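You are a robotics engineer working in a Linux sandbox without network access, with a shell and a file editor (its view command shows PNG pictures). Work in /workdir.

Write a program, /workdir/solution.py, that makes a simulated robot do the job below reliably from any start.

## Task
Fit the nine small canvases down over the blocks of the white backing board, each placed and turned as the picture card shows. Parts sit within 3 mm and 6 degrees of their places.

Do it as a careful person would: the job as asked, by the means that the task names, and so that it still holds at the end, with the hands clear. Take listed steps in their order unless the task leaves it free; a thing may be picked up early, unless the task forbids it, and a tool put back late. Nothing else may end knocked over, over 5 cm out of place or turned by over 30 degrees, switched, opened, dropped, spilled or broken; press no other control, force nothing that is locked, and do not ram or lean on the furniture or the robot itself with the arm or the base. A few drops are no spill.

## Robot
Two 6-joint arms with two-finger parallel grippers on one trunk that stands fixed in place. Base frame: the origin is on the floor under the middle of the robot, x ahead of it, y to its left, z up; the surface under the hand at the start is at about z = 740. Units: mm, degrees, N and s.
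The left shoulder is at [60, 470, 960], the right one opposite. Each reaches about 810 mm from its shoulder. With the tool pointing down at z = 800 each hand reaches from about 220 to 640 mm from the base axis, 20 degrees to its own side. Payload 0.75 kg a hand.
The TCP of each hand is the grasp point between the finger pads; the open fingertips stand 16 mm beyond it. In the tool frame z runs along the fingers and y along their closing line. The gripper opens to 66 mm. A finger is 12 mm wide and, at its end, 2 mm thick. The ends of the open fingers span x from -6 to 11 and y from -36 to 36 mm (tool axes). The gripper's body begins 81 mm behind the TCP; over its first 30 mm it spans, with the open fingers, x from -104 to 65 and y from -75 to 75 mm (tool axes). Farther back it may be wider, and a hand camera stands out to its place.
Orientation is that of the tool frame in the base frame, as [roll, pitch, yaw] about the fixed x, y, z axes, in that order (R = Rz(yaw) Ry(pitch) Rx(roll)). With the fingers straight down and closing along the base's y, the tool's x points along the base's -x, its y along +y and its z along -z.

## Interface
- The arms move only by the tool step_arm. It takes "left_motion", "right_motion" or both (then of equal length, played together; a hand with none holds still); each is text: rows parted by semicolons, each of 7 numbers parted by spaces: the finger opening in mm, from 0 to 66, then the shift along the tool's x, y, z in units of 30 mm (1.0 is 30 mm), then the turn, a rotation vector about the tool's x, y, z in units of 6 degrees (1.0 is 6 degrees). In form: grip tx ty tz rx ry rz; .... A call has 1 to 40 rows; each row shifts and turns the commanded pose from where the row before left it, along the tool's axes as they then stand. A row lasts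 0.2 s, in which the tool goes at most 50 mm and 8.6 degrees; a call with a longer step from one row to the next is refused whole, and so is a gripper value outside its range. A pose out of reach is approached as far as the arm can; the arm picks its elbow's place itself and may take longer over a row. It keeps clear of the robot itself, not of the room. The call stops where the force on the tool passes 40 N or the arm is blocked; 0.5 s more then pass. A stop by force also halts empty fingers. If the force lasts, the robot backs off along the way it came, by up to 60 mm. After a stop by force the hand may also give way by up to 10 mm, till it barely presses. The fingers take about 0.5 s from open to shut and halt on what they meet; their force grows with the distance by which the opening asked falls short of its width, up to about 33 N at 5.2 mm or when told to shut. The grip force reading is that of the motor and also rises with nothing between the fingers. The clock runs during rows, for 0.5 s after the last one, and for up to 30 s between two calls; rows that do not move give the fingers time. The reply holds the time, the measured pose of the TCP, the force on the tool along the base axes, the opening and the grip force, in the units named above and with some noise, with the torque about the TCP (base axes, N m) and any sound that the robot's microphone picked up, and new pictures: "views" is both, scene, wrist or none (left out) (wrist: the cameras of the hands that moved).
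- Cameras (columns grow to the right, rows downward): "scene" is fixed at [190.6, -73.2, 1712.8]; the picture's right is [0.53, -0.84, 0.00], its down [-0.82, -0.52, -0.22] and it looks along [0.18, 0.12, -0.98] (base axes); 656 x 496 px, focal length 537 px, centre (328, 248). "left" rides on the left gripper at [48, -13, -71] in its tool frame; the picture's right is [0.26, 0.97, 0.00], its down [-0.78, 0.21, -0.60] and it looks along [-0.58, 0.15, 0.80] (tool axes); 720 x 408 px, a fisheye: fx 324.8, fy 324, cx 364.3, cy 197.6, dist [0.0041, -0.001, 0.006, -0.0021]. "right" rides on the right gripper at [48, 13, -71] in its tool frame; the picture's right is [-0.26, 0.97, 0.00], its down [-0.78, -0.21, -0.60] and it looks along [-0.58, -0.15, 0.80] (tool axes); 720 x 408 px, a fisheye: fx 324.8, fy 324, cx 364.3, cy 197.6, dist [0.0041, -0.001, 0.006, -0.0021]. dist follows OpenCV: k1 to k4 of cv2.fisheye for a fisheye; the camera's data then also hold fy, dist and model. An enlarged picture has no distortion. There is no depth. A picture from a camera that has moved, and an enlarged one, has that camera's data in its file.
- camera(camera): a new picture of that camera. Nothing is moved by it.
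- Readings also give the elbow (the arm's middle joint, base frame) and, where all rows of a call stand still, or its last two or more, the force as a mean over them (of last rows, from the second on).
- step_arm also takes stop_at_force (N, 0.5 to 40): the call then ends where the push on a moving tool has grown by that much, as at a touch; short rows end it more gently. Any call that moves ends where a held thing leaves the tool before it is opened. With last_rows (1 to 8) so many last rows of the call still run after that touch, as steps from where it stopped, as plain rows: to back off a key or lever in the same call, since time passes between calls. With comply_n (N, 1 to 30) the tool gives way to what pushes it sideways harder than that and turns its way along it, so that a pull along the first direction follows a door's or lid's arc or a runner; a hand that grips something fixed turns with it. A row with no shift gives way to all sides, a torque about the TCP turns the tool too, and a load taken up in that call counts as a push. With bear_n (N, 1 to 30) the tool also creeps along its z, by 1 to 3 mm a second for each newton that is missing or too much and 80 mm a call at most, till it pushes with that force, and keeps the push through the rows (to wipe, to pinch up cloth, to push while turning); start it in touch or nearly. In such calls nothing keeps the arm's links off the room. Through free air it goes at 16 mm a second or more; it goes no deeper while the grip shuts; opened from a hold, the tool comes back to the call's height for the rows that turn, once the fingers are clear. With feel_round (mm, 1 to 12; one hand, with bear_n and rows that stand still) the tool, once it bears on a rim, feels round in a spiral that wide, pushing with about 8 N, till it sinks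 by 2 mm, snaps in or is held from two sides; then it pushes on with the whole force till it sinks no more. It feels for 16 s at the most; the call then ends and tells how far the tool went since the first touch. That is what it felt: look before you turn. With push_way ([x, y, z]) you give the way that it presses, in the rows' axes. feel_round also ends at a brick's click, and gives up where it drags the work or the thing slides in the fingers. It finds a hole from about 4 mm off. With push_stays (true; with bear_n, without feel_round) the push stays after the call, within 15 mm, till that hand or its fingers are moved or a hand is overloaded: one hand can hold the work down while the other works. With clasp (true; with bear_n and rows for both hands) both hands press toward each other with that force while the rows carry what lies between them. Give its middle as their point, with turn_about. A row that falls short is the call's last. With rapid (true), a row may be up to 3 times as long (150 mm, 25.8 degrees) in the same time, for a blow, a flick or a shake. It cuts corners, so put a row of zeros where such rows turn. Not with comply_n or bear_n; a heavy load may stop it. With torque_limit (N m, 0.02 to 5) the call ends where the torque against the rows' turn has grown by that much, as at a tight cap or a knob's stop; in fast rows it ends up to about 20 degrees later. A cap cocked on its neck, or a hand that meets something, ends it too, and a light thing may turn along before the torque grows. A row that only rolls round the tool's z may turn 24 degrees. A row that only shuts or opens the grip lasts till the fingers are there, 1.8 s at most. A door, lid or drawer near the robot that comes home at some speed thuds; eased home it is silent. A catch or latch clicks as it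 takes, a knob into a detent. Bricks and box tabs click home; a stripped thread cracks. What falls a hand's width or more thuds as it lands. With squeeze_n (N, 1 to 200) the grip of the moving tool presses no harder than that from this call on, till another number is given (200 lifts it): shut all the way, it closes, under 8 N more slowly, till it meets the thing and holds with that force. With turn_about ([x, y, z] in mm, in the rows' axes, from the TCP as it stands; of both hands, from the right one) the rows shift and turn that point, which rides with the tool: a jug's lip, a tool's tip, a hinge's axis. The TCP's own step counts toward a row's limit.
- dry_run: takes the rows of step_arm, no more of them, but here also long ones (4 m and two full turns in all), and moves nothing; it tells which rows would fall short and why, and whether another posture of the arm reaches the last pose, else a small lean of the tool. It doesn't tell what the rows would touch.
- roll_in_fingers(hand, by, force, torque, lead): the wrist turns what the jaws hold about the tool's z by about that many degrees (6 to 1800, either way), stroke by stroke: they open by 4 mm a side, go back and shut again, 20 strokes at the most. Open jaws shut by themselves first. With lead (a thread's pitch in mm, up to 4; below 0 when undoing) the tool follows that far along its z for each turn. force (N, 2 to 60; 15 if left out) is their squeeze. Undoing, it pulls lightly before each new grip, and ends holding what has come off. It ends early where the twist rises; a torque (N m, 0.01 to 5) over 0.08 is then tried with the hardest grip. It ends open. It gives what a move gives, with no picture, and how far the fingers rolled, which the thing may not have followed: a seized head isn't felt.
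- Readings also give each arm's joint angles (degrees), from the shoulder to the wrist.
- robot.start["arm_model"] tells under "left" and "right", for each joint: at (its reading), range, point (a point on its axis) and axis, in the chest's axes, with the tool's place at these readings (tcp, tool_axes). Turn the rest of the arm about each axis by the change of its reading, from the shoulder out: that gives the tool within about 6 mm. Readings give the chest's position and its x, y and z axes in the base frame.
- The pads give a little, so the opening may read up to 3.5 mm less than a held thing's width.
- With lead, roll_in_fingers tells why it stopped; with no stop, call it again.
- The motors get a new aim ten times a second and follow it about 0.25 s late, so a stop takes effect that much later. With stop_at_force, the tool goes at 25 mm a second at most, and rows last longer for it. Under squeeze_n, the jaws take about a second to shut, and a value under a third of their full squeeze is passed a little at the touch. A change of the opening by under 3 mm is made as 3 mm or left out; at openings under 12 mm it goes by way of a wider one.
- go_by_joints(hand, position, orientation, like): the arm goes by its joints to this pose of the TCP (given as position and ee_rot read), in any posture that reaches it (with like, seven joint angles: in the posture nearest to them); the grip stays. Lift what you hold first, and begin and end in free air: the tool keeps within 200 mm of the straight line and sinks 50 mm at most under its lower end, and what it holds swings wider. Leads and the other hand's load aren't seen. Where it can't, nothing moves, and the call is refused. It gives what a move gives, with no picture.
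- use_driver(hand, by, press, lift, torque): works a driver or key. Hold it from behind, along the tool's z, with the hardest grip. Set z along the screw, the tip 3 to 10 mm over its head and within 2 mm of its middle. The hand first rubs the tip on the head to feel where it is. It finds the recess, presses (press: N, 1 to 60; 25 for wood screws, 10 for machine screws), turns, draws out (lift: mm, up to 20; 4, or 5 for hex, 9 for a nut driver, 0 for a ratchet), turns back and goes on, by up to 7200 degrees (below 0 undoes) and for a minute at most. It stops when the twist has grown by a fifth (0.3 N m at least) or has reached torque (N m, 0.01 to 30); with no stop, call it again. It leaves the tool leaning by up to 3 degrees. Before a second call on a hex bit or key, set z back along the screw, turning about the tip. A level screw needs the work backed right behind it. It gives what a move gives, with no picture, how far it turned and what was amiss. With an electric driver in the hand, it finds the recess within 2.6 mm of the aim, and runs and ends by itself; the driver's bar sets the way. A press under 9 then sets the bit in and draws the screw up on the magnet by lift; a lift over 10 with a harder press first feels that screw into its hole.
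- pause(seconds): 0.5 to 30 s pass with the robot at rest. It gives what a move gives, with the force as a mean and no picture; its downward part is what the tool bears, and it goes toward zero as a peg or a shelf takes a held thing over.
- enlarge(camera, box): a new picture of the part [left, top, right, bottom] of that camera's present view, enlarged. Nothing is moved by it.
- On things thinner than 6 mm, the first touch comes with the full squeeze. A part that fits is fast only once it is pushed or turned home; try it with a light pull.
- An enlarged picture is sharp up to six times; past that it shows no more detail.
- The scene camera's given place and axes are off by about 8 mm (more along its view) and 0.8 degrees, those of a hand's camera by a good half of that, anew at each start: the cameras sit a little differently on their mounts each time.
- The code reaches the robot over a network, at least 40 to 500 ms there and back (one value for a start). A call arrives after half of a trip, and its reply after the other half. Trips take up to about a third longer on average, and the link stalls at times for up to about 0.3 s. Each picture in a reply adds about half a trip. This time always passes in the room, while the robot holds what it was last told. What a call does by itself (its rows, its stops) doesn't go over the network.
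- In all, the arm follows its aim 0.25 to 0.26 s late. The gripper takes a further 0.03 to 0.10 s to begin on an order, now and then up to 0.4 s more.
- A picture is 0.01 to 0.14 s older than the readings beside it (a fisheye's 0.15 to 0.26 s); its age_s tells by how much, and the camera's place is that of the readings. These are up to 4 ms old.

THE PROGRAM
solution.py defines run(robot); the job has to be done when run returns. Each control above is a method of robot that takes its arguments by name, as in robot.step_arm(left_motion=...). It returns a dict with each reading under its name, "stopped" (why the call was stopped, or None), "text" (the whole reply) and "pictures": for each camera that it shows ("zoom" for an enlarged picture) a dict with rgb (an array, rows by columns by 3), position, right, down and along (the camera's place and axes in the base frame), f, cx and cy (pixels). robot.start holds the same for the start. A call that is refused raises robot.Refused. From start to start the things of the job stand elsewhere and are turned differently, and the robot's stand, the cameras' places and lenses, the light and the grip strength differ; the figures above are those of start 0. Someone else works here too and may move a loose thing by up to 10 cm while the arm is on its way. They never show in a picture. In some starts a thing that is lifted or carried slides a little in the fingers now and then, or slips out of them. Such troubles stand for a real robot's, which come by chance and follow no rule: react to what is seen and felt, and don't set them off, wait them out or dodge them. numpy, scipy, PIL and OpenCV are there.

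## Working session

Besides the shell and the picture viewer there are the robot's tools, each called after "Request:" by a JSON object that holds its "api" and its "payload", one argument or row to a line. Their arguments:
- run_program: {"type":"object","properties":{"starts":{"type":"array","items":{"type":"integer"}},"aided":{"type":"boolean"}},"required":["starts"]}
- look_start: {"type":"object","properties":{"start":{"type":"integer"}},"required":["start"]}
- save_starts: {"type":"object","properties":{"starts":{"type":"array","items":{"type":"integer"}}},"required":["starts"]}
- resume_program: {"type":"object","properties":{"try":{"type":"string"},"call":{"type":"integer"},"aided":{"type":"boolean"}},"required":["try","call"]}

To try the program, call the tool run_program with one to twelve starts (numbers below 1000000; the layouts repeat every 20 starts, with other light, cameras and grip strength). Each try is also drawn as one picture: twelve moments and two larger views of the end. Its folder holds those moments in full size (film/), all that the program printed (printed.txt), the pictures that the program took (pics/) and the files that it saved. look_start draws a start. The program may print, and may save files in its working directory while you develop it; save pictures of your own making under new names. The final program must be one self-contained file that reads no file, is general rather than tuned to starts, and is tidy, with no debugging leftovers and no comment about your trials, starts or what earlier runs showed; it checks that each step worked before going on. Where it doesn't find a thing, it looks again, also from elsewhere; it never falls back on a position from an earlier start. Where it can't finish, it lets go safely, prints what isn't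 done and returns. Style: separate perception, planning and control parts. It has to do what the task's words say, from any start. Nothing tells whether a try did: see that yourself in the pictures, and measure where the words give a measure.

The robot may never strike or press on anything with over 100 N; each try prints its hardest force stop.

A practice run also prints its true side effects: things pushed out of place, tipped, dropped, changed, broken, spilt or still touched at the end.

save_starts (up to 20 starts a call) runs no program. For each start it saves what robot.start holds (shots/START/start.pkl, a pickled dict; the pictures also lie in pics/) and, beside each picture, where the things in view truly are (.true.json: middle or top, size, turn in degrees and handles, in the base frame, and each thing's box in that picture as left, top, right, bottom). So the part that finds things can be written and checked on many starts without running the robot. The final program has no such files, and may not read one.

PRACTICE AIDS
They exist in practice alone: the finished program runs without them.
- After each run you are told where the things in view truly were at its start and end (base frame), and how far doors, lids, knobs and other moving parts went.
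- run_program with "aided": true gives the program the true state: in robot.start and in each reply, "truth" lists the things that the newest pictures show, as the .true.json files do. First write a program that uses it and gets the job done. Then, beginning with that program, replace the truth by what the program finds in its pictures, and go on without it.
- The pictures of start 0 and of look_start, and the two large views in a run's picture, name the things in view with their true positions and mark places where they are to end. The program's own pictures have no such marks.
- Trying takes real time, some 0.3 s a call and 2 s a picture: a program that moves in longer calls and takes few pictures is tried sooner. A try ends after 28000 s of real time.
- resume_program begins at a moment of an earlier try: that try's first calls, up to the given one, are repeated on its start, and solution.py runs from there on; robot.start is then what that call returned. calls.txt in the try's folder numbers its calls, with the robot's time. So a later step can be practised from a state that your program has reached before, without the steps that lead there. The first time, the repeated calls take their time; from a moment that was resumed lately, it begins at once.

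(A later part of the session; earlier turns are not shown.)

```bash
cd /workdir && cat src/c_model.py src/d_plan.py
```

```text
# ----------------------------------------------------------------------- arm model

def rotations(axis, angles):
    """Rotation matrices about y or z, for an array of angles in degrees."""
    cos, sin = np.cos(np.radians(angles)), np.sin(np.radians(angles))
    i, j = (2, 0) if axis == "y" else (0, 1)
    matrices = np.zeros(np.shape(angles) + (3, 3)) + np.eye(3)
    matrices[..., i, i], matrices[..., i, j], matrices[..., j, i], matrices[..., j, j] = cos, -sin, sin, cos
    return matrices


class Kinematics:
    """An arm's angles: azimuth, upper arm from the vertical, elbow, forearm roll, wrist bend, spin."""

    LEAST_BEND = 16.0

    def __init__(self, start, hand):
        model, moving = start["arm_model"][hand], [0, 1, 3, 4, 5, 6]
        chest = frame(start["chest position"], squared_up(np.transpose(start["chest axes"])))
        self.shoulder, elbow, wrist = apply(chest, np.array(model["point"])[[1, 3, 5]])
        tool = chest @ frame(model["tcp"], squared_up(np.transpose(model["tool_axes"])))
        self.upper_arm, self.forearm = norm(elbow - self.shoulder), norm(wrist - elbow)
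        self.hand = norm(tool[:3, 3] - wrist)
        angles = self.angles(tool)
        own_axes = [untwist(self.pose(angles + nudge) @ inv(tool))[3:] for nudge in np.eye(6) * 5]
        signs = np.sign((own_axes * (np.array(model["axis"])[moving] @ chest[:3, :3].T)).sum(1))
        room = np.array(model["range"])[moving] - np.array(model["at"])[moving, None]
        self.low, self.high = np.sort(angles[:, None] + signs[:, None] * room, axis=1).T
        self.low[2] = max(self.low[2], self.LEAST_BEND)
        self.low[4] = self.LEAST_BEND

    def pose(self, angles):
        upper = rotations("z", angles[0]) @ rotations("y", angles[1])
        fore = upper @ rotations("y", angles[2])
        tool = fore @ rotations("z", angles[3]) @ rotations("y", angles[4]) @ rotations("z", angles[5])
        return frame(self.shoulder + self.upper_arm * upper[:, 2] + self.forearm * fore[:, 2]
                     + self.hand * tool[:, 2], tool)

    def angles(self, poses):
        """For one tool pose or an array of them; out of reach, the elbow is straight."""
        x, y, z = np.moveaxis(poses[..., :3, 3] - self.hand * poses[..., :3, 2] - self.shoulder, -1, 0)
        a, b = self.upper_arm, self.forearm
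        bend = np.arccos(np.clip((x * x + y * y + z * z - a * a - b * b) / (2 * a * b), -1, 1))
        lift = np.arctan2(np.hypot(x, y), z) - np.arctan2(b * np.sin(bend), a + b * np.cos(bend))
        azimuth, lift, bend = np.degrees([np.arctan2(y, x), lift, bend])
        m = np.swapaxes(rotations("z", azimuth) @ rotations("y", lift + bend), -1, -2) @ poses[..., :3, :3]
        wrist = np.degrees([np.arctan2(m[..., 1, 2], m[..., 0, 2]), np.arccos(np.clip(m[..., 2, 2], -1, 1)),
                            np.arctan2(m[..., 2, 1], -m[..., 2, 0])])
        return np.stack([azimuth, lift, bend, *wrist], -1)

    def room(self, angles):
        """Degrees left to the nearer end of each joint."""
        return np.minimum(angles - self.low, self.high - angles)

    def levers(self, angles):
        """The reach of the hand's weight about the shoulder and the elbow, as shares of the longest."""
        upper, fore = np.sin(np.radians([angles[..., 1], angles[..., 1] + angles[..., 2]]))
        return (upper + fore) / 2, fore


class Calibration:
    """Where a hand and its camera truly are for the angles that the motors read.

    A Kalman filter over the base's pose in the world, the joints' offsets, their sag and
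    the camera's mount, fed by the camera poses that sightings of the board give.
    """

    BASE, OFFSETS, SAG, MOUNT = slice(0, 6), slice(6, 12), slice(12, 14), slice(14, 20)
    SPREAD = np.r_[20, 20, 6, np.radians([0.1, 0.1, 1.5]), 1.2, 0.7, 0.7, 3.5, 2.5, 2.5, 0.4, 0.4,
                   4.5, 4.5, 4.5, np.radians([0.4, 0.4, 0.4])]
    DRIFT = np.r_[0.3, 0.3, 0.15, np.radians([0, 0, 0.03]), np.zeros(14)]
    JITTER = pose_spread(0.2, 0.07)
    SETTLED_AFTER = 10

    def __init__(self, kinematics, mount, base):
        self.kinematics, self.nominal_mount, self.nominal_base = kinematics, mount, base
        self.state, self.covariance = np.zeros(20), np.diag(self.SPREAD ** 2)
        self.sightings = []

    def base(self, state):
        return twist(state[self.BASE]) @ self.nominal_base

    def errors(self, angles, state):
        errors = np.zeros_like(angles) + state[self.OFFSETS]
        errors[..., 1:3] += state[self.SAG] * np.stack(self.kinematics.levers(angles), -1)
        return errors

    def tool(self, angles, state=None):
        state = self.state if state is None else state
        return self.base(state) @ self.kinematics.pose(angles + self.errors(angles, state))

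    def mount(self, state=None):
        return self.nominal_mount @ twist((self.state if state is None else state)[self.MOUNT])

    def camera(self, angles, state=None):
        return self.tool(angles, state) @ self.mount(state)

    def angles(self, tools):
        """What the motors must read for the tool to be at these poses of the world."""
        true = self.kinematics.angles(inv(self.base(self.state)) @ tools)
        return true - self.errors(true - self.state[self.OFFSETS], self.state)

    def jacobian(self, angles, state):
        back = inv(self.camera(angles, state))
        return np.stack([untwist(back @ self.camera(angles, state + nudge)) / nudge.sum()
                         for nudge in np.diag(self.SPREAD * 1e-3)], 1)

    def camera_spread(self, angles):
        jacobian = self.jacobian(angles, self.state)
        return jacobian @ (self.covariance + np.diag(self.DRIFT ** 2)) @ jacobian.T + self.JITTER

    def learn(self, angles, fit):
        """Takes in a sighting. While there are few, all are taken in anew round the best state so far."""
        self.sightings.append((angles, fit))
        if len(self.sightings) > self.SETTLED_AFTER:
            self.update(angles, fit, self.state, self.DRIFT)
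            return
        for _ in range(2):
            about, self.state, self.covariance = self.state, np.zeros(20), np.diag(self.SPREAD ** 2)
            for sighting in self.sightings:
                self.update(*sighting, about, 0 * self.DRIFT)

    def update(self, angles, fit, about, drift):
        covariance = self.covariance + np.diag(drift ** 2)
        jacobian = self.jacobian(angles, about)
        surprise = untwist(inv(self.camera(angles, about)) @ fit.pose) - jacobian @ (self.state - about)
        noise = self.JITTER + inv(fit.information / 4 + inv(pose_spread(300, 90)))
        gain = covariance @ jacobian.T @ inv(jacobian @ covariance @ jacobian.T + noise)
        self.state = self.state + gain @ surprise
        covariance = covariance - gain @ jacobian @ covariance
        self.covariance = (covariance + covariance.T) / 2


def read_pose(reply, hand):
    roll, pitch, yaw = reply[hand + "_ee_rot"]
    return shift(*reply[hand + "_position"]) @ turn("z", yaw) @ turn("y", pitch) @ turn("x", roll)


# ------------------------------------------------------------------------ planning

BODY = np.vstack([box_outline(low, high) for low, high in (
    ([-35, -80, -116], [35, 80, -76]), ([30, -38, -116], [70, 38, -66]),
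    ([-96, -26, -150], [-35, 26, -89]), ([-108, -26, -150], [-96, 26, -99]), ([-40, -40, -240], [40, 40, -116]))])
TRUNK_FRONT = 168.0         # in the base frame
CRUISE_Z = 35.0             # of the lowest point of a hand and its load on the way
APPROACH = 40.0             # from a grasp back to where the hand takes its look


def hand_outline(opening):
    return np.vstack([finger_outline(opening, 1), finger_outline(opening, -1), BODY])


class Boxes:
    """Solid boxes, each given as a pose and its lowest and highest corner in that frame."""

    def __init__(self, boxes):
        self.into = np.array([inv(pose @ shift(*np.add(low, high) / 2)) for pose, low, high in boxes])
        self.half = np.array([np.subtract(high, low) / 2 for _, low, high in boxes])

    def distance(self, points):
        """From the nearest of the points to the nearest box; below zero inside one."""
        beyond = abs(self.into[:, :3, :3] @ points.T + self.into[:, :3, 3:]) - self.half[..., None]
        return float((norm(np.maximum(beyond, 0), axis=1) + np.minimum(beyond.max(1), 0)).min())


class Table:
    """What is known of the things on the table, in the world frame."""

    GROUND = [(np.eye(4), [-900, -900, -200], [900, 900, TABLE_Z]), (np.eye(4), [*-MAT_HALF, -50], [*MAT_HALF, MAT_Z])]
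    OTHER_THINGS = Boxes([(turn("z", angle), [-500, MAT_HALF[1] + beyond, -50], [500, 900, height])
                          for angle in (0, 180) for beyond, height in ((20, 15), (60, 55), (125, 125))])

    def __init__(self, base, ring):
        self.base = base
        self.ring = turn("z", ring)
        self.seats = {cell: self.ring @ seat(cell) for cell in CELLS}
        self.card = None
        self.canvases = {}

    def standing(self, but=None):
        """Everything that rises above the mat."""
        boxes = [(np.eye(4), [-BOARD_HALF, -BOARD_HALF, -50], [BOARD_HALF, BOARD_HALF, 0]),
                 (self.ring, [BOARD_HALF, -12, -50], [BOARD_HALF + 22, 12, -2]),
                 (self.base, [-200, -600, 0], [TRUNK_FRONT, 600, 1300])]
        boxes += [(shift(*corner * (BOARD_HALF - 9)), [-19, -19, -50], [19, 19, -2]) for corner in SQUARE]
        boxes += [(pose, [-BLOCK_HALF, -BLOCK_HALF, -50], [BLOCK_HALF, BLOCK_HALF, BLOCK_HEIGHT - CANVAS_HEIGHT])
                  for pose in self.seats.values()]
        boxes += [(pose, CANVAS_OUTLINE.min(0), CANVAS_OUTLINE.max(0))
                  for cell, pose in self.canvases.items() if cell != but]
        if self.card is None:
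            return boxes + [(shift(MAT_HALF[0] + 10), [0, -500, -50], [400, 500, 260])]
        return boxes + [(self.card, [-250, -175, -250], [130, 255, 0])]

    def obstacles(self, but=None):
        return Boxes(self.GROUND + self.standing(but))

    def is_fitted(self, cell):
        if cell not in self.canvases:
            return False
        off = untwist(inv(self.seats[cell]) @ self.canvases[cell])
        return norm(off[:2]) < 2.5 and abs(off[2]) < 2.0 and np.degrees(norm(off[3:])) < 4.5


def grasp_choices():
    """Tool poses in a canvas's frame that pinch two of its sides, and how awkward each is."""
    grasps, costs = [], []
    leans = (-24, -16, -8, 0, 8, 16, 24, 32, 38, 43, 47)
    for side, lean, along, shallow in itertools.product((0, 90, 180, 270), leans, (0, -15, 15), (0, 1)):
        depth = 13 - 6.5 * abs(np.sin(np.radians(lean))) - 4 * shallow
        if depth > 6.5:
            grasps.append(turn("z", side) @ shift(along, 0, -depth) @ FINGERS_DOWN @ turn("y", lean)
                          @ shift(*-FINGERTIP))
            costs.append((lean / (22 if lean > 0 else 16)) ** 2 + 0.8 * (along != 0) + 3.0 * shallow)
    return np.array(grasps), np.array(costs)


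def resting_places():
    """Poses on the mat where a canvas can wait to be taken anew."""
    places = [(14 - MAT_HALF[0], y) for y in range(-120, 121, 30)]
    places += itertools.product((-140, -105, -70, -35, 0, 40, 80), (-220, -185, -150, 150, 185, 220))
    return np.array([shift(x, y, MAT_Z + CANVAS_HEIGHT) @ turn("z", angle)
                     for x, y in places for angle in range(0, 360, 15)])


def strain(arm, tools):
    """A cost for joints near their ends; infinite out of reach."""
    least, easy = np.array([5, 2.4, 2, 8, 2, 6]), np.array([5, 4, 8, 10, 10, 10])
    spare = (arm.kinematics.room(arm.calibration.angles(tools)) - least) / easy
    return np.where(spare.min(-1) < 0, np.inf, 1.5 * (np.maximum(1 - spare, 0) ** 2).sum(-1))


def cheapest(costs, extra, tries=200):
    """The index with the least cost, and that cost; extra(index) is a share that is slow to work out."""
    best, least = None, np.inf
    for index in np.argsort(costs)[:tries]:
        if costs[index] >= least:
            break
        total = costs[index] + extra(index)
        if total < least:
            best, least = index, total
    return best, least


@dataclass
class Hold:
    arm: "Arm"
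    cell: tuple
    grasp: np.ndarray       # the tool's pose in the canvas's frame


class Planner:
    """Chooses which hand takes which canvas how, and whether it must be set down on the way."""

    GRASPS, GRASP_COSTS = grasp_choices()
    RESTS = resting_places()
    OUTLINES = {opening: hand_outline(opening) for opening in (WIDE_OPEN, RELEASE)}

    def __init__(self, arms, table):
        self.arms, self.table = arms, table
        self.failures = []

    def choices(self, cell):
        """Every way to hold a canvas, with its cost; ways that have failed cost more."""
        holds = [Hold(arm, cell, grasp) for arm in self.arms for grasp in self.GRASPS]
        costs = np.tile(self.GRASP_COSTS, len(self.arms))
        for failed in self.failures:
            costs = costs + [2.0 * (hold.arm is failed.arm and cell == failed.cell
                                    and difference(hold.grasp, failed.grasp)[1] < 12) for hold in holds]
        return holds, costs

    def strains(self, holds, poses):
        """The strain of each hold on a canvas at one pose, or at each of several."""
        costs = np.empty(poses.shape[:-2] + (len(holds),))
        stops = poses, poses @ shift(z=APPROACH), shift(z=APPROACH) @ poses
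        for arm in self.arms:
            own = [k for k, hold in enumerate(holds) if hold.arm is arm]
            if own:
                grasps = np.array([holds[k].grasp for k in own])
                costs[..., own] = np.max([strain(arm, stop[..., None, :, :] @ grasps) for stop in stops], 0)
        return costs

    def crowding(self, hold, pose, opening, obstacles):
        """A cost for coming near other things on the way to and from a hold; infinite if it would touch."""
        outline = apply(pose @ hold.grasp, self.OUTLINES[opening])
        ways = np.array([np.zeros(3), 12 * pose[:3, 2], APPROACH * pose[:3, 2], [0, 0, 15]])
        gap = obstacles.distance((outline + ways[:, None]).reshape(-1, 3))
        if gap < 1.0:
            return np.inf
        return 0.5 * max(4 - gap, 0) ** 2 + 0.5 * max(5 - Table.OTHER_THINGS.distance(outline), 0)

    def cost(self, hold, pose, opening):
        return self.strains([hold], pose)[0] + self.crowding(hold, pose, opening, self.table.obstacles(hold.cell))

    def all_costs(self, holds, costs, pose, opening):
        obstacles = self.table.obstacles(holds[0].cell)
        costs = costs + self.strains(holds, pose)
        return np.array([cost + self.crowding(hold, pose, opening, obstacles) if cost < np.inf else cost
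                         for hold, cost in zip(holds, costs)])

    def destination(self, holds, costs):
        """The best of these holds and where it is to take the canvas: its seat, or else a resting place."""
        cell = holds[0].cell
        direct = self.all_costs(holds, costs, self.table.seats[cell], RELEASE)
        if direct.min() < 9:
            return holds[direct.argmin()], self.table.seats[cell]
        next_holds, next_costs = self.choices(cell)
        next_costs = self.all_costs(next_holds, next_costs, self.table.seats[cell], RELEASE)
        (holds, costs), (next_holds, next_costs), best_direct = (
            possible(holds, costs), possible(next_holds, next_costs), holds[direct.argmin()])
        if not holds or not next_holds:
            return (best_direct, self.table.seats[cell]) if direct.min() < np.inf else None
        putting = costs + self.strains(holds, self.RESTS)
        taking = next_costs + self.strains(next_holds, self.RESTS)
        second_rest = 30 + norm(self.RESTS[:, :2, 3] + [MAT_HALF[0], 0], axis=1) / 20
        obstacles, standing = self.table.obstacles(cell), Boxes(self.table.standing(cell))
        chosen = {}
        bounds = putting.min(1) + np.minimum(taking.min(1), second_rest)

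        def rest_crowding(index):
            rest = self.RESTS[index]
            gap = standing.distance(apply(rest, CANVAS_OUTLINE))
            if gap < 6:
                return np.inf
            chosen[index], put = cheapest(
                putting[index], lambda k: self.crowding(holds[k], rest, RELEASE, obstacles), 12)
            take = cheapest(taking[index], lambda k: self.crowding(next_holds[k], rest, WIDE_OPEN, obstacles), 12)[1]
            return put + min(take, second_rest[index]) - bounds[index] + 0.15 * max(14 - gap, 0)

        index, least = cheapest(bounds, rest_crowding, len(bounds))
        if direct.min() < least + 5:
            return best_direct, self.table.seats[cell]
        return None if index is None else (holds[chosen[index]], self.RESTS[index])

    def next_move(self, cells):
        """A hold on one of these canvases and its destination; the seats hardest to reach come first."""
        def ease(cell):
            holds, costs = self.choices(cell)
            failures = sum(failed.cell == cell for failed in self.failures)
            return failures // 2, -(costs + self.strains(holds, self.table.seats[cell])).min()

        for cell in sorted(cells, key=ease):
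            holds, costs = self.choices(cell)
            move = self.destination(holds, self.all_costs(holds, costs, self.table.canvases[cell], WIDE_OPEN))
            if move:
                return move
        return None


def possible(holds, costs):
    return [hold for hold, cost in zip(holds, costs) if cost < np.inf], costs[costs < np.inf]


def sweep(calibration, start, goal, stride):
    """Tool poses that take the fingertips along a straight line, easing in and out."""
    ends = calibration.angles(np.array([start, goal]))
    tips = np.array([apply(start, FINGERTIP), apply(goal, FINGERTIP)])
    turning = sum(difference(calibration.tool(a), calibration.tool(b))[1]
                  for a, b in itertools.pairwise(np.linspace(*ends, 7)))
    count = int(max(norm(tips[1] - tips[0]) / stride, turning / 7.6) + 2.3)
    speeds = np.minimum(np.minimum(np.arange(count), np.arange(count)[::-1]) / 2.5 + 0.3, 1)
    shares = np.cumsum(speeds) / speeds.sum()
    poses = [calibration.tool(ends[0] + share * (ends[1] - ends[0])) for share in shares]
    return [shift(*tips[0] + share * (tips[1] - tips[0]) - apply(pose, FINGERTIP)) @ pose
            for share, pose in zip(shares, poses)]


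def route(arm, goal, outline, obstacles):
    """Tool poses that go straight up, across at a clear height, and down to the goal."""
    def gap(pose):
        return obstacles.distance(apply(pose, outline))

    start, best, best_score = arm.tool, None, -np.inf
    for back, higher in itertools.product((0, 60, 120, -60), (0, 30, 80)):
        first, last = (shift(z=max(CRUISE_Z + higher - apply(pose, outline)[:, 2].min(), 0)) @ pose
                       for pose in (start, goal))
        stops = [start, first, shift(-back) @ first, shift(-back) @ last, last, goal]
        legs = [sweep(arm.calibration, a, b, 36) if a is not b and difference(a, b)[0] > 0.01 else []
                for a, b in zip(stops, stops[1:])]
        poses = sum(legs, []) or [goal]
        angles = arm.calibration.angles(np.array(poses))
        if arm.kinematics.room(angles).min() < -0.5 or abs(np.diff(angles, axis=0)).max(initial=0) > 40:
            continue
        score = min(map(gap, sum(legs[1:4], [first]))) - min(10, gap(first) - 1, gap(last) - 1)
        if score >= 0:
            return poses
        if score > best_score:
            best, best_score = poses, score
    if best_score < -6:
        raise Trouble(f"no clear way for the {arm.hand} hand")
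    return best


def viewpoint(arm, obstacles, place, distance, tilt, spin=0.0, through=FINGERTIP):
    """A tool pose whose camera sees a place past a point of the tool, from the arm's side; None if there is none.

    The line of sight leans from the vertical by the tilt, or by more where the reach needs it.
    """
    eye = arm.calibration.mount()[:3, 3]
    sight = unit(np.subtract(through, eye))
    across = unit(np.cross(sight, [1, 0, 0]))
    aim = inv(frame(eye + distance * sight, np.stack([np.cross(across, sight), across, sight], 1)))
    away = np.subtract(place, arm.shoulder)
    heading = np.degrees(np.arctan2(away[1], away[0]))
    for more, aside in itertools.product((0, 8, 16, 24, 32, -8), (0, 30, -30)):
        tool = shift(*place) @ turn("z", heading + aside) @ turn("y", -tilt - more) @ turn("z", spin) @ FINGERS_DOWN @ aim
        outline = apply(tool, Planner.OUTLINES[WIDE_OPEN])
        if strain(arm, tool) < 1 and min(obstacles.distance(outline), Table.OTHER_THINGS.distance(outline)) > 25:
            return tool
    return None
```

```bash
cd /workdir && cat src/e_control.py src/f_job.py; cat dev/tail.py
```

```text
# ------------------------------------------------------------------------- control

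class Slack:
    """How far a joint's command must lead its reading before the joint moves, either way."""

    def __init__(self, kinematics):
        self.kinematics = kinematics
        self.learned = np.zeros((2, 6))

    def leads(self, angles):
        """For falling and for rising angles; lifting the arm takes most."""
        lifting = 2.7 * self.kinematics.levers(angles)[0]
        return self.learned + [[-0.15, -lifting, -0.6, -0.2, -0.25, -0.22], [0.15, 0.1, 0.25, 0.2, 0.25, 0.22]]

    def commands(self, angles, path):
        """Commands that take the joints along a path, and the way that each joint went last."""
        ways, commands = np.zeros(6), []
        for wanted in path:
            moving = abs(wanted - angles) > [0.04, 0.05, 0.06, 0.1, 0.1, 0.4]
            ways = np.where(moving, np.sign(wanted - angles), ways)
            angles = np.where(moving, wanted, angles)
            falling, rising = self.leads(angles)
            commands.append(angles + (falling + rising) / 2 + ways * (rising - falling) / 2)
        return commands, ways

    def learn(self, ways, short_by):
        self.learned += 0.6 * np.clip(short_by, -0.4, 0.4) * [ways < 0, ways > 0]
        self.learned = np.clip(self.learned, -0.8, 0.8)


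def rows_between(poses, opening):
    """The rows of step_arm that lead through these poses."""
    rows = []
    for start, end in zip(poses, poses[1:]):
        distance, angle = difference(start, end)
        parts = int(max(distance / 48, angle / 8.3)) + 1
        step = untwist(inv(start) @ end) / parts
        stops = [twist(k * step) for k in range(parts + 1)]
        for a, b in zip(stops, stops[1:]):
            row = untwist(inv(a) @ b)
            rows.append(" ".join(f"{value:.5f}" for value in (opening, *row[:3] / 30, *np.degrees(row[3:]) / 6)))
    return rows


class Arm:
    """One arm with its gripper and camera. Poses given to it are true tool poses in the world."""

    def __init__(self, robot, hand):
        self.robot, self.hand = robot, hand
        self.kinematics = Kinematics(robot.start, hand)
        self.slack = Slack(self.kinematics)
        self.calibration = None
        self.opening = WIDE_OPEN
        self.home = shift(250, np.sign(self.kinematics.shoulder[1]) * 420, TABLE_IN_BASE + 260) @ FINGERS_DOWN
        self.take(robot.start)
        self.command = read_pose(robot.start, hand)

    def take(self, reply):
        self.reply = reply
        self.angles = self.kinematics.angles(read_pose(reply, self.hand))
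        self.width = reply[self.hand + "_grip_width"]

    def locate(self, base):
        """Starts a new calibration from the pose of the robot's base in the world."""
        start = self.robot.start
        mount = inv(read_pose(start, self.hand)) @ camera_pose(start["pictures"][self.hand])
        self.calibration = Calibration(self.kinematics, mount, base)
        self.shoulder = apply(base, self.kinematics.shoulder)

    @property
    def tool(self):
        return self.calibration.tool(self.angles)

    def set_command(self, pose):
        """Goes by the joints to a pose of the base frame; afterwards the command is known exactly."""
        m = pose[:3, :3]
        orientation = np.degrees([np.arctan2(m[2, 1], m[2, 2]), -np.arcsin(m[2, 0]), np.arctan2(m[1, 0], m[0, 0])])
        self.take(self.robot.go_by_joints(hand=self.hand, position=pose[:3, 3].tolist(),
                                          orientation=orientation.tolist(),
                                          like=self.reply[self.hand + "_joint angles"]))
        self.command = pose

    def play(self, commands):
        """Runs through commands of the base frame, and waits a moment at the last."""
        rows = rows_between([self.command, *commands, commands[-1]], self.opening)
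        for first in range(0, len(rows), 40):
            self.take(self.robot.step_arm(**{self.hand + "_motion": "; ".join(rows[first:first + 40])}))
            if self.reply["stopped"]:
                reason = self.reply["stopped"]
                self.set_command(self.resting_command())
                raise Trouble(f"the {self.hand} arm stopped: {reason}")
        self.command = commands[-1]

    def resting_command(self):
        """The command under which the arm stays where it is and presses on nothing."""
        return self.kinematics.pose(self.slack.commands(self.angles, [self.angles])[0][0])

    def follow(self, tools, touching=False):
        path = self.calibration.angles(np.array(tools))
        commands, ways = self.slack.commands(self.angles, path)
        self.play([self.kinematics.pose(command) for command in commands])
        if not touching:
            self.slack.learn(ways, path[-1] - self.angles)

    def glide(self, goal, touching=False):
        """Slowly and straight."""
        self.follow(sweep(self.calibration, self.tool, goal, 10), touching)

    def miss(self, goal, point):
        """How far a point of the tool is from where the goal puts it."""
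        return apply(self.tool, point) - apply(goal, point)

    def settle(self, goal, point, within):
        """Glides to the goal and corrects till that point is within so many mm of it, along each axis."""
        self.glide(goal)
        for _ in range(4):
            if (abs(self.miss(goal, point)) < within).all():
                return
            self.follow([goal])

    def grip(self, opening):
        """Moves the fingers, with the arm at ease."""
        self.play([self.resting_command()])
        self.opening = opening
        self.play([self.command] * 3)

    def view(self, picture=None):
        """What the hand's camera shows, without the fingers."""
        picture = picture or self.robot.camera(camera=self.hand)["pictures"][self.hand]
        view = View(picture, self.calibration.camera(self.angles))
        tool = self.tool
        view.open = view.without([apply(tool, finger_outline(self.width, side)) for side in (1, -1)], 2)
        return view


# ------------------------------------------------------------------------- the job

class Job:
    MOST_STEPS = 90
    CALIBRATION_VIEWS = ((240, 10, 0), (210, 30, 0), (190, 10, 75), (170, 10, 150), (190, 25, -150), (170, 10, -75))
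    BETWEEN_FINGERS = (-30.0, 0.0, -12.0)
    CARD_PLACES = [(280, y, 100) for y in (-60, -130, 10, -200, 80)]
    SEARCH_PLACES = [(x, side * y, 0) for side in (1, -1) for x, y in
                     ((-130, 60), (-110, 220), (0, 200), (110, 220), (90, 50), (100, 350), (-90, 350))]

    def __init__(self, robot):
        self.robot = robot
        self.arms = [Arm(robot, "left"), Arm(robot, "right")]
        self.working = None         # the arm that is away from its home
        self.held = None
        self.table = self.planner = self.scene_pose = None
        self.paintings = {}
        self.searches = 0
        self.confirmed = set()      # cells that were seen fitted since the last canvas was handled

    # -- getting about

    def travel(self, arm, goal):
        if self.working is not arm:
            self.park()
        self.working = arm
        outline = hand_outline(arm.width)
        if self.held:
            outline = np.vstack([outline, apply(inv(self.held.grasp), CANVAS_OUTLINE)])
        arm.follow(route(arm, goal, outline, self.table.obstacles()))

    def park(self):
        arm = self.working
        if arm:
            self.travel(arm, arm.calibration.tool(arm.kinematics.angles(arm.home)))
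            self.working = None

    def go_to_see(self, place, distance, tilt, arms=None, **aim):
        """Brings a hand's camera to bear on a place; gives that arm, or None if none can."""
        nearest = sorted(self.arms, key=lambda arm: norm(arm.shoulder - place) - 60 * (arm is self.working))
        for arm in arms or nearest:
            goal = viewpoint(arm, self.table.obstacles(), place, distance, tilt, **aim)
            if goal is not None:
                self.travel(arm, goal)
                return arm
        return None

    # -- looking

    def enlarged(self, camera, view, points):
        box = view.box_round(points)
        return box and self.robot.enlarge(camera=camera, box=box)["pictures"]["zoom"]

    def scene_view(self):
        return View(self.robot.camera(camera="scene")["pictures"]["scene"], self.scene_pose)

    def look(self, arm):
        """Takes a picture with a hand and brings up to date all that it shows."""
        view = arm.view()
        if self.held:
            self.check_hold(view)
            view.open = view.without([apply(arm.tool @ inv(self.held.grasp), CANVAS_OUTLINE)], 3)
        spread = 4 * arm.calibration.camera_spread(arm.angles) + pose_spread(1, 0.3)
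        fit = fit_board(view, self.table.canvases.values(), spread, (10, 5, 2))
        if fit and len(fit.matched) > 60:
            arm.calibration.learn(arm.angles, fit)
            view.pose = arm.calibration.camera(arm.angles)
        for cell, pose in list(self.table.canvases.items()):
            if norm(pose[:3, 3] - view.pose[:3, 3]) < 290 and self.paintings[cell].look(view, pose, 0.6):
                self.follow_canvas(view, cell, pose)
        return view

    def follow_canvas(self, view, cell, expected):
        painting = self.paintings[cell]
        pose, match = painting.fit(view, expected, pose_spread(4, 4))
        if match < FAIR_MATCH and painting.look(view, expected, 0.85):
            pose, match = painting.search(view, expected[:3, 3], 24)
            if match < FAIR_MATCH:
                del self.table.canvases[cell]
        if match >= FAIR_MATCH:
            self.table.canvases[cell] = pose
            if self.table.is_fitted(cell):
                self.confirmed.add(cell)

    def check_hold(self, view):
        """Measures how the canvas sits in the fingers."""
        hold = self.held
        expected, painting = hold.arm.tool @ inv(hold.grasp), self.paintings[hold.cell]
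        pose, match = painting.fit(view, expected, pose_spread(4, 6))
        for angle, drop in itertools.product((0, 15, -15, 30, -30), (0, 6)):
            if match > FAIR_MATCH:
                break
            swung = hold.arm.tool @ shift(*FINGERTIP) @ turn("y", angle) @ shift(*-FINGERTIP) @ inv(hold.grasp)
            pose, match = painting.fit(view, shift(z=-drop) @ swung, pose_spread(6, 12), (7, 4, 2, 0.8))
        if match < FAIR_MATCH:
            raise Trouble("the canvas is not seen in the fingers")
        hold.grasp = inv(pose) @ hold.arm.tool

    def missing(self):
        held = self.held and self.held.cell
        return {cell: self.paintings[cell] for cell in CELLS if cell not in self.table.canvases and cell != held}

    def search(self):
        """Looks for the canvases whose place is not known: from above, then with the hands."""
        self.park()
        scene = self.scene_view()
        for y in (210, -210, 0, 380, -380):
            if self.missing():
                picture = self.enlarged("scene", scene, box_outline([-210, y - 125, 0], [220, y + 125, 20]))
                if picture:
                    self.table.canvases.update(find_canvases(View(picture, self.scene_pose), self.missing()))
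        for place in self.SEARCH_PLACES:
            arm = self.missing() and self.go_to_see(place, 230, 10)
            if arm:
                self.table.canvases.update(find_canvases(self.look(arm), self.missing()))

    # -- getting ready

    def find_the_board(self):
        """Sets up the world frame, from the scene camera or else from a hand's."""
        middle, turns = shift(450, 0, TABLE_IN_BASE - TABLE_Z), range(-42, 43, 6)
        picture = self.robot.camera(camera="scene")["pictures"]["scene"]
        scene = View(picture, camera_pose(picture))
        board = find_board(scene, middle, 330, turns)
        for arm, x in itertools.product(self.arms, (350, 450)):
            if board is None:
                arm.locate(np.eye(4))
                arm.set_command(shift(x - arm.home[0, 3], -0.7 * arm.home[1, 3]) @ arm.home)
                board = find_board(arm.view(), middle, 330, turns)
                arm.set_command(arm.home)
        if board is None:
            raise Trouble("the backing board is not to be seen")
        self.scene_pose = scene.pose = inv(board) @ scene.pose
        ring = None
        picture = self.enlarged("scene", scene, box_outline([-135, -135, 0], [135, 135, 11]))
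        fit = picture and fit_board(View(picture, scene.pose), [], pose_spread(30, 2), (20, 10, 4, 2))
        if fit and len(fit.matched) > 150:
            self.scene_pose = fit.pose
            ring = ring_turn(View(picture, fit.pose))
        self.table = Table(inv(board), ring or 0)
        self.planner = Planner(self.arms, self.table)
        for arm in self.arms:
            arm.locate(inv(board))

    def calibrate(self, arm):
        """Learns where the hand truly is, by looking at the board from several sides."""
        sightings = arm.calibration.sightings
        for distance, tilt, spin in 2 * self.CALIBRATION_VIEWS:
            if len(sightings) == len(self.CALIBRATION_VIEWS):
                return
            if not self.go_to_see((0, 0, 0), distance, tilt, [arm], spin=spin):
                continue
            view = arm.view()
            spread = 4 * arm.calibration.camera_spread(arm.angles) + pose_spread(1, 0.3)
            if len(sightings) < 3:
                board = find_board(view, np.eye(4), 54, range(-12, 13, 3))
                if board is None:
                    continue
                view.pose, spread = inv(board) @ view.pose, pose_spread(10, 5)
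            fit = fit_board(view, [], spread, (20, 12, 8, 4, 2))
            if fit and len(fit.matched) > 100:
                arm.calibration.learn(arm.angles, fit)
        if len(sightings) < 4:
            raise Trouble(f"the {arm.hand} hand's camera does not make out the board")

    def read_card_in(self, camera, view, view_of):
        """Tries to take the nine paintings from an enlarged picture of the card; gives the card's pose if seen."""
        card = find_card(view)
        if card is None:
            return None
        half = 1.5 * PITCH * CARD_SCALE
        picture = self.enlarged(camera, view, apply(card, box_outline([-half, -half, 0], [half, half, 0])))
        close = picture and view_of(picture)
        fitted = close and fit_card(close, card)
        if fitted is not None:
            paintings = {cell: Painting(close, fitted, cell) for cell in CELLS}
            if all(painting.whole for painting in paintings.values()):
                self.paintings, self.table.card = paintings, fitted
        return card

    def read_card(self):
        seen = find_card(self.scene_view())
        places = ([] if seen is None else [seen[:3, 3]]) + self.CARD_PLACES
        for distance in (430, 480, 430, 500) * 3:
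            if not places:
                break
            arm = self.go_to_see(places.pop(0), distance, 68, through=self.BETWEEN_FINGERS)
            seen = arm and self.read_card_in(arm.hand, arm.view(), arm.view)
            if self.paintings:
                return
            if seen is not None:
                places.insert(0, seen[:3, 3])
        self.park()
        self.read_card_in("scene", self.scene_view(), lambda picture: View(picture, self.scene_pose))
        if not self.paintings:
            raise Trouble("the picture card cannot be read")

    # -- handling

    def pick(self, hold):
        arm, cell, canvases = hold.arm, hold.cell, self.table.canvases
        planned = canvases[cell]
        self.travel(arm, planned @ shift(z=APPROACH) @ hold.grasp)
        self.look(arm)
        if cell not in canvases or self.table.is_fitted(cell):
            return
        pose = canvases[cell]
        if max(difference(pose, planned)) > 12 or self.planner.cost(hold, pose, WIDE_OPEN) == np.inf:
            return
        self.confirmed.clear()
        arm.settle(pose @ shift(z=19) @ hold.grasp, FINGERTIP, (1.5, 1.5, 3))
        arm.settle(pose @ hold.grasp, FINGERTIP, (2, 2, 1.2))
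        if norm(arm.miss(pose @ hold.grasp, FINGERTIP)) > 4.5:
            raise Trouble("the fingers did not get down beside the canvas")
        arm.grip(SQUEEZE)
        del canvases[cell]
        self.held = Hold(arm, cell, inv(pose) @ arm.tool)
        if not self.is_gripping():
            raise Trouble("the fingers did not close on the canvas")
        arm.glide(shift(z=30) @ arm.tool)

    def is_gripping(self):
        return abs(self.held.arm.width - 2 * CANVAS_HALF + 1) < 4

    def deliver(self):
        hold, arm = self.held, self.held.arm
        move = self.planner.destination([hold], np.zeros(1))
        if move is None:
            raise Trouble("there is no place to put the canvas")
        target = move[1]
        self.travel(arm, shift(*target[:2, 3], CRUISE_Z + CANVAS_HEIGHT) @ frame(rotation=target[:3, :3]) @ hold.grasp)
        self.look(arm)
        if self.planner.cost(hold, target, RELEASE) == np.inf:
            return
        self.lower(hold, target)
        self.let_go()
        self.look(arm)

    def lower(self, hold, target):
        """Brings the held canvas straight down till it rests where it should."""
        arm, goal = hold.arm, target @ hold.grasp
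        middle = apply(inv(hold.grasp), [0, 0, -CANVAS_HEIGHT])
        arm.settle(shift(z=BLOCK_HEIGHT + 5) @ goal, middle, (0.9, 0.9, 3))
        for beyond in (3, 10, 20):
            arm.glide(shift(z=-beyond) @ goal, touching=True)
            if arm.miss(goal, middle)[2] < 1.5:
                return
        arm.glide(shift(z=20) @ arm.tool)
        raise Trouble("the canvas did not go down")

    def let_go(self):
        hold, arm = self.held, self.held.arm
        pose = arm.tool @ inv(hold.grasp)
        arm.grip(RELEASE)
        self.held = None
        self.table.canvases[hold.cell] = pose
        arm.glide(shift(z=APPROACH) @ arm.tool)
        arm.grip(WIDE_OPEN)

    def recover(self):
        """After trouble: if the canvas is gone from the fingers, opens them and looks where it went."""
        if self.held and not self.is_gripping():
            arm = self.held.arm
            self.let_go()
            self.table.canvases.update(find_canvases(self.look(arm), self.missing()))

    # -- the whole

    def step(self):
        """Does the next thing that is needed; False once there is none."""
        loose = [cell for cell in self.table.canvases if not self.table.is_fitted(cell)]
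        unconfirmed = [cell for cell in self.table.canvases if cell not in self.confirmed]
        if self.held:
            self.deliver()
        elif self.missing() and self.searches < 8:
            self.searches += 1
            self.search()
        elif loose:
            move = self.planner.next_move(loose)
            if move is None:
                return False
            self.attempt = move[0]
            self.pick(move[0])
        elif unconfirmed:
            arm = self.go_to_see(self.table.seats[unconfirmed[0]][:3, 3] / 2, 200, 10)
            self.look(arm)
        else:
            return False
        return True

    def work(self):
        for arm in self.arms:
            arm.set_command(arm.home)
        self.find_the_board()
        for arm in self.arms:
            self.calibrate(arm)
        self.read_card()
        for _ in range(self.MOST_STEPS):
            try:
                if not self.step():
                    break
            except Trouble as trouble:
                print("Trying again:", trouble)
                self.recover()
        self.park()


def run(robot):
    job = Job(robot)
    try:
        job.work()
    except Trouble as trouble:
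        print("Given up:", trouble)
    undone = [cell for cell in CELLS if not (job.table and job.table.is_fitted(cell))]
    print(f"Not fitted: {undone}" if undone else "All nine canvases are fitted.")


# ======================================================================= development only
import pickle as _pickle, traceback as _tb, time as _time
np.set_printoptions(precision=1, suppress=True, linewidth=200)
_NAMES = dict(zip(CELLS, 'purple blue teal pink white green red orange yellow'.split()))
_out = None
_calls = []
def log(*a):
    print(f"[{len(_calls)}]", *a, file=_out, flush=True)
class _Proxy:
    def __init__(s, robot):
        s.robot = robot; s.start = robot.start; s.Refused = robot.Refused
    def __getattr__(s, name):
        def call(**kw):
            r = getattr(s.robot, name)(**kw)
            keep = {k: v for k, v in r.items() if k != 'pictures'}
            keep['pictures'] = {c: {k: v for k, v in p.items() if k != 'rgb'} for c, p in r.get('pictures', {}).items()}
            _calls.append((name, kw, keep))
            if r['stopped']: log('STOPPED', r['stopped'])
            return r
        return call
def _brief(p):
    return f"{p[:3,3]} yaw {np.degrees(np.arctan2(p[1,0],p[0,0])):.1f} slope {slope(p):.1f}"
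def _wrap(cls, name, before=None, after=None):
    f = getattr(cls, name)
    def g(s, *a, **k):
        state = before(s, *a, **k) if before else None
        r = f(s, *a, **k)
        if after: after(s, state, r, *a, **k)
        return r
    setattr(cls, name, g)
def _lean(g): return np.degrees(np.arctan2(g[2, 0], -g[2, 2]))
def _grasp(g): return f"tip {apply(g, FINGERTIP)} lean {_lean(g):.1f} roll {np.degrees(np.arcsin(g[2,1])):.1f} side {np.degrees(np.arctan2(-g[0,1], g[1,1])):.1f}"
_wrap(Job, 'pick', before=lambda s, h: log('PICK', h.arm.hand, _NAMES[h.cell], _brief(s.table.canvases[h.cell]), _grasp(h.grasp), 't', h.arm.reply['time']))
_wrap(Job, 'lower', before=lambda s, h, t, *a: log(' LOWER', _NAMES[h.cell], 'SEAT' if t is s.table.seats[h.cell] else 'REST', _brief(t)))
_wrap(Job, 'check_hold', before=lambda s, v: s.held.grasp, after=lambda s, g, r, v: log('  hold', _grasp(s.held.grasp), '| was', _grasp(g), 'w', s.held.arm.width,
      'match %.2f' % s.paintings[s.held.cell].match(v, s.held.arm.tool @ inv(s.held.grasp))))
_wrap(Job, 'search', before=lambda s: log('SEARCH', [_NAMES[c] for c in s.missing()]),
      after=lambda s, st, r: log(' found', {_NAMES[c][:3]: p[:3, 3].round().astype(int).tolist() for c, p in s.table.canvases.items()}))
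def _followed(s, st, r, v, c, e):
    p = s.table.canvases.get(c)
    if p is None: log('  LOST', _NAMES[c], _brief(e))
    elif c in getattr(s, '_fresh', ()) or max(difference(p, e)) > 3 or p is e:
        log('  saw', _NAMES[c], 'unmatched' if p is e else _brief(inv(s.table.seats[c]) @ p if norm(p[:2,3]-s.table.seats[c][:2,3]) < 25 else p), 'moved %.1f %.1f' % difference(p, e), 'match %.2f' % s.paintings[c].match(v, p))
        s._fresh = [x for x in getattr(s, '_fresh', ()) if x != c]
_wrap(Job, 'follow_canvas', after=_followed)
_wrap(Job, 'let_go', before=lambda s, *a: setattr(s, '_fresh', [s.held.cell]))
_wrap(Job, 'recover', before=lambda s, *a: log('TROUBLE', _tb.format_exc().splitlines()[-1]))
_wrap(Job, 'read_card', after=lambda s, st, r: log('CARD', s.table.card[:3, 3], s.table.card[:3, 2] * 100))
_wrap(Job, 'find_the_board', after=lambda s, st, r: log('BOARD', _brief(inv(s.table.base))))
_wrap(Job, 'calibrate', after=lambda s, st, r, a: log('CAL', a.hand, a.calibration.state[6:12], a.calibration.state[14:17], np.sqrt(np.diag(a.calibration.covariance))[14:17]))
def _surprise(s, q, f):
    e = inv(s.camera(q)) @ f.pose
    log('  board', len(f.matched), 'surprise', s.camera(q)[:3, :3] @ (apply(e, [0, -20, 110]) - [0, -20, 110]))
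_wrap(Calibration, 'learn', before=_surprise)
_wrap(Arm, 'settle', before=lambda s, *a: len(_calls), after=lambda s, n, r, g, p, w: log('  settle', len(_calls) - n, s.miss(g, p), 'rot %.1f' % difference(s.tool, g)[1]))
_wrap(Arm, 'glide', after=lambda s, st, r, g, touching=False: touching and log('  touch', s.miss(g, FINGERTIP), s.reply[s.hand + '_contact_force']))
_run = run
def run(robot):
    global _out
    _out = open('log.txt', 'w')
    t = _time.process_time()
    try:
        _run(_Proxy(robot))
    except BaseException:
        log(_tb.format_exc()); raise
    finally:
        log('cpu', round(_time.process_time() - t))
        _pickle.dump(({k: v for k, v in robot.start.items()}, _calls), open('calls.pkl', 'wb'))
```

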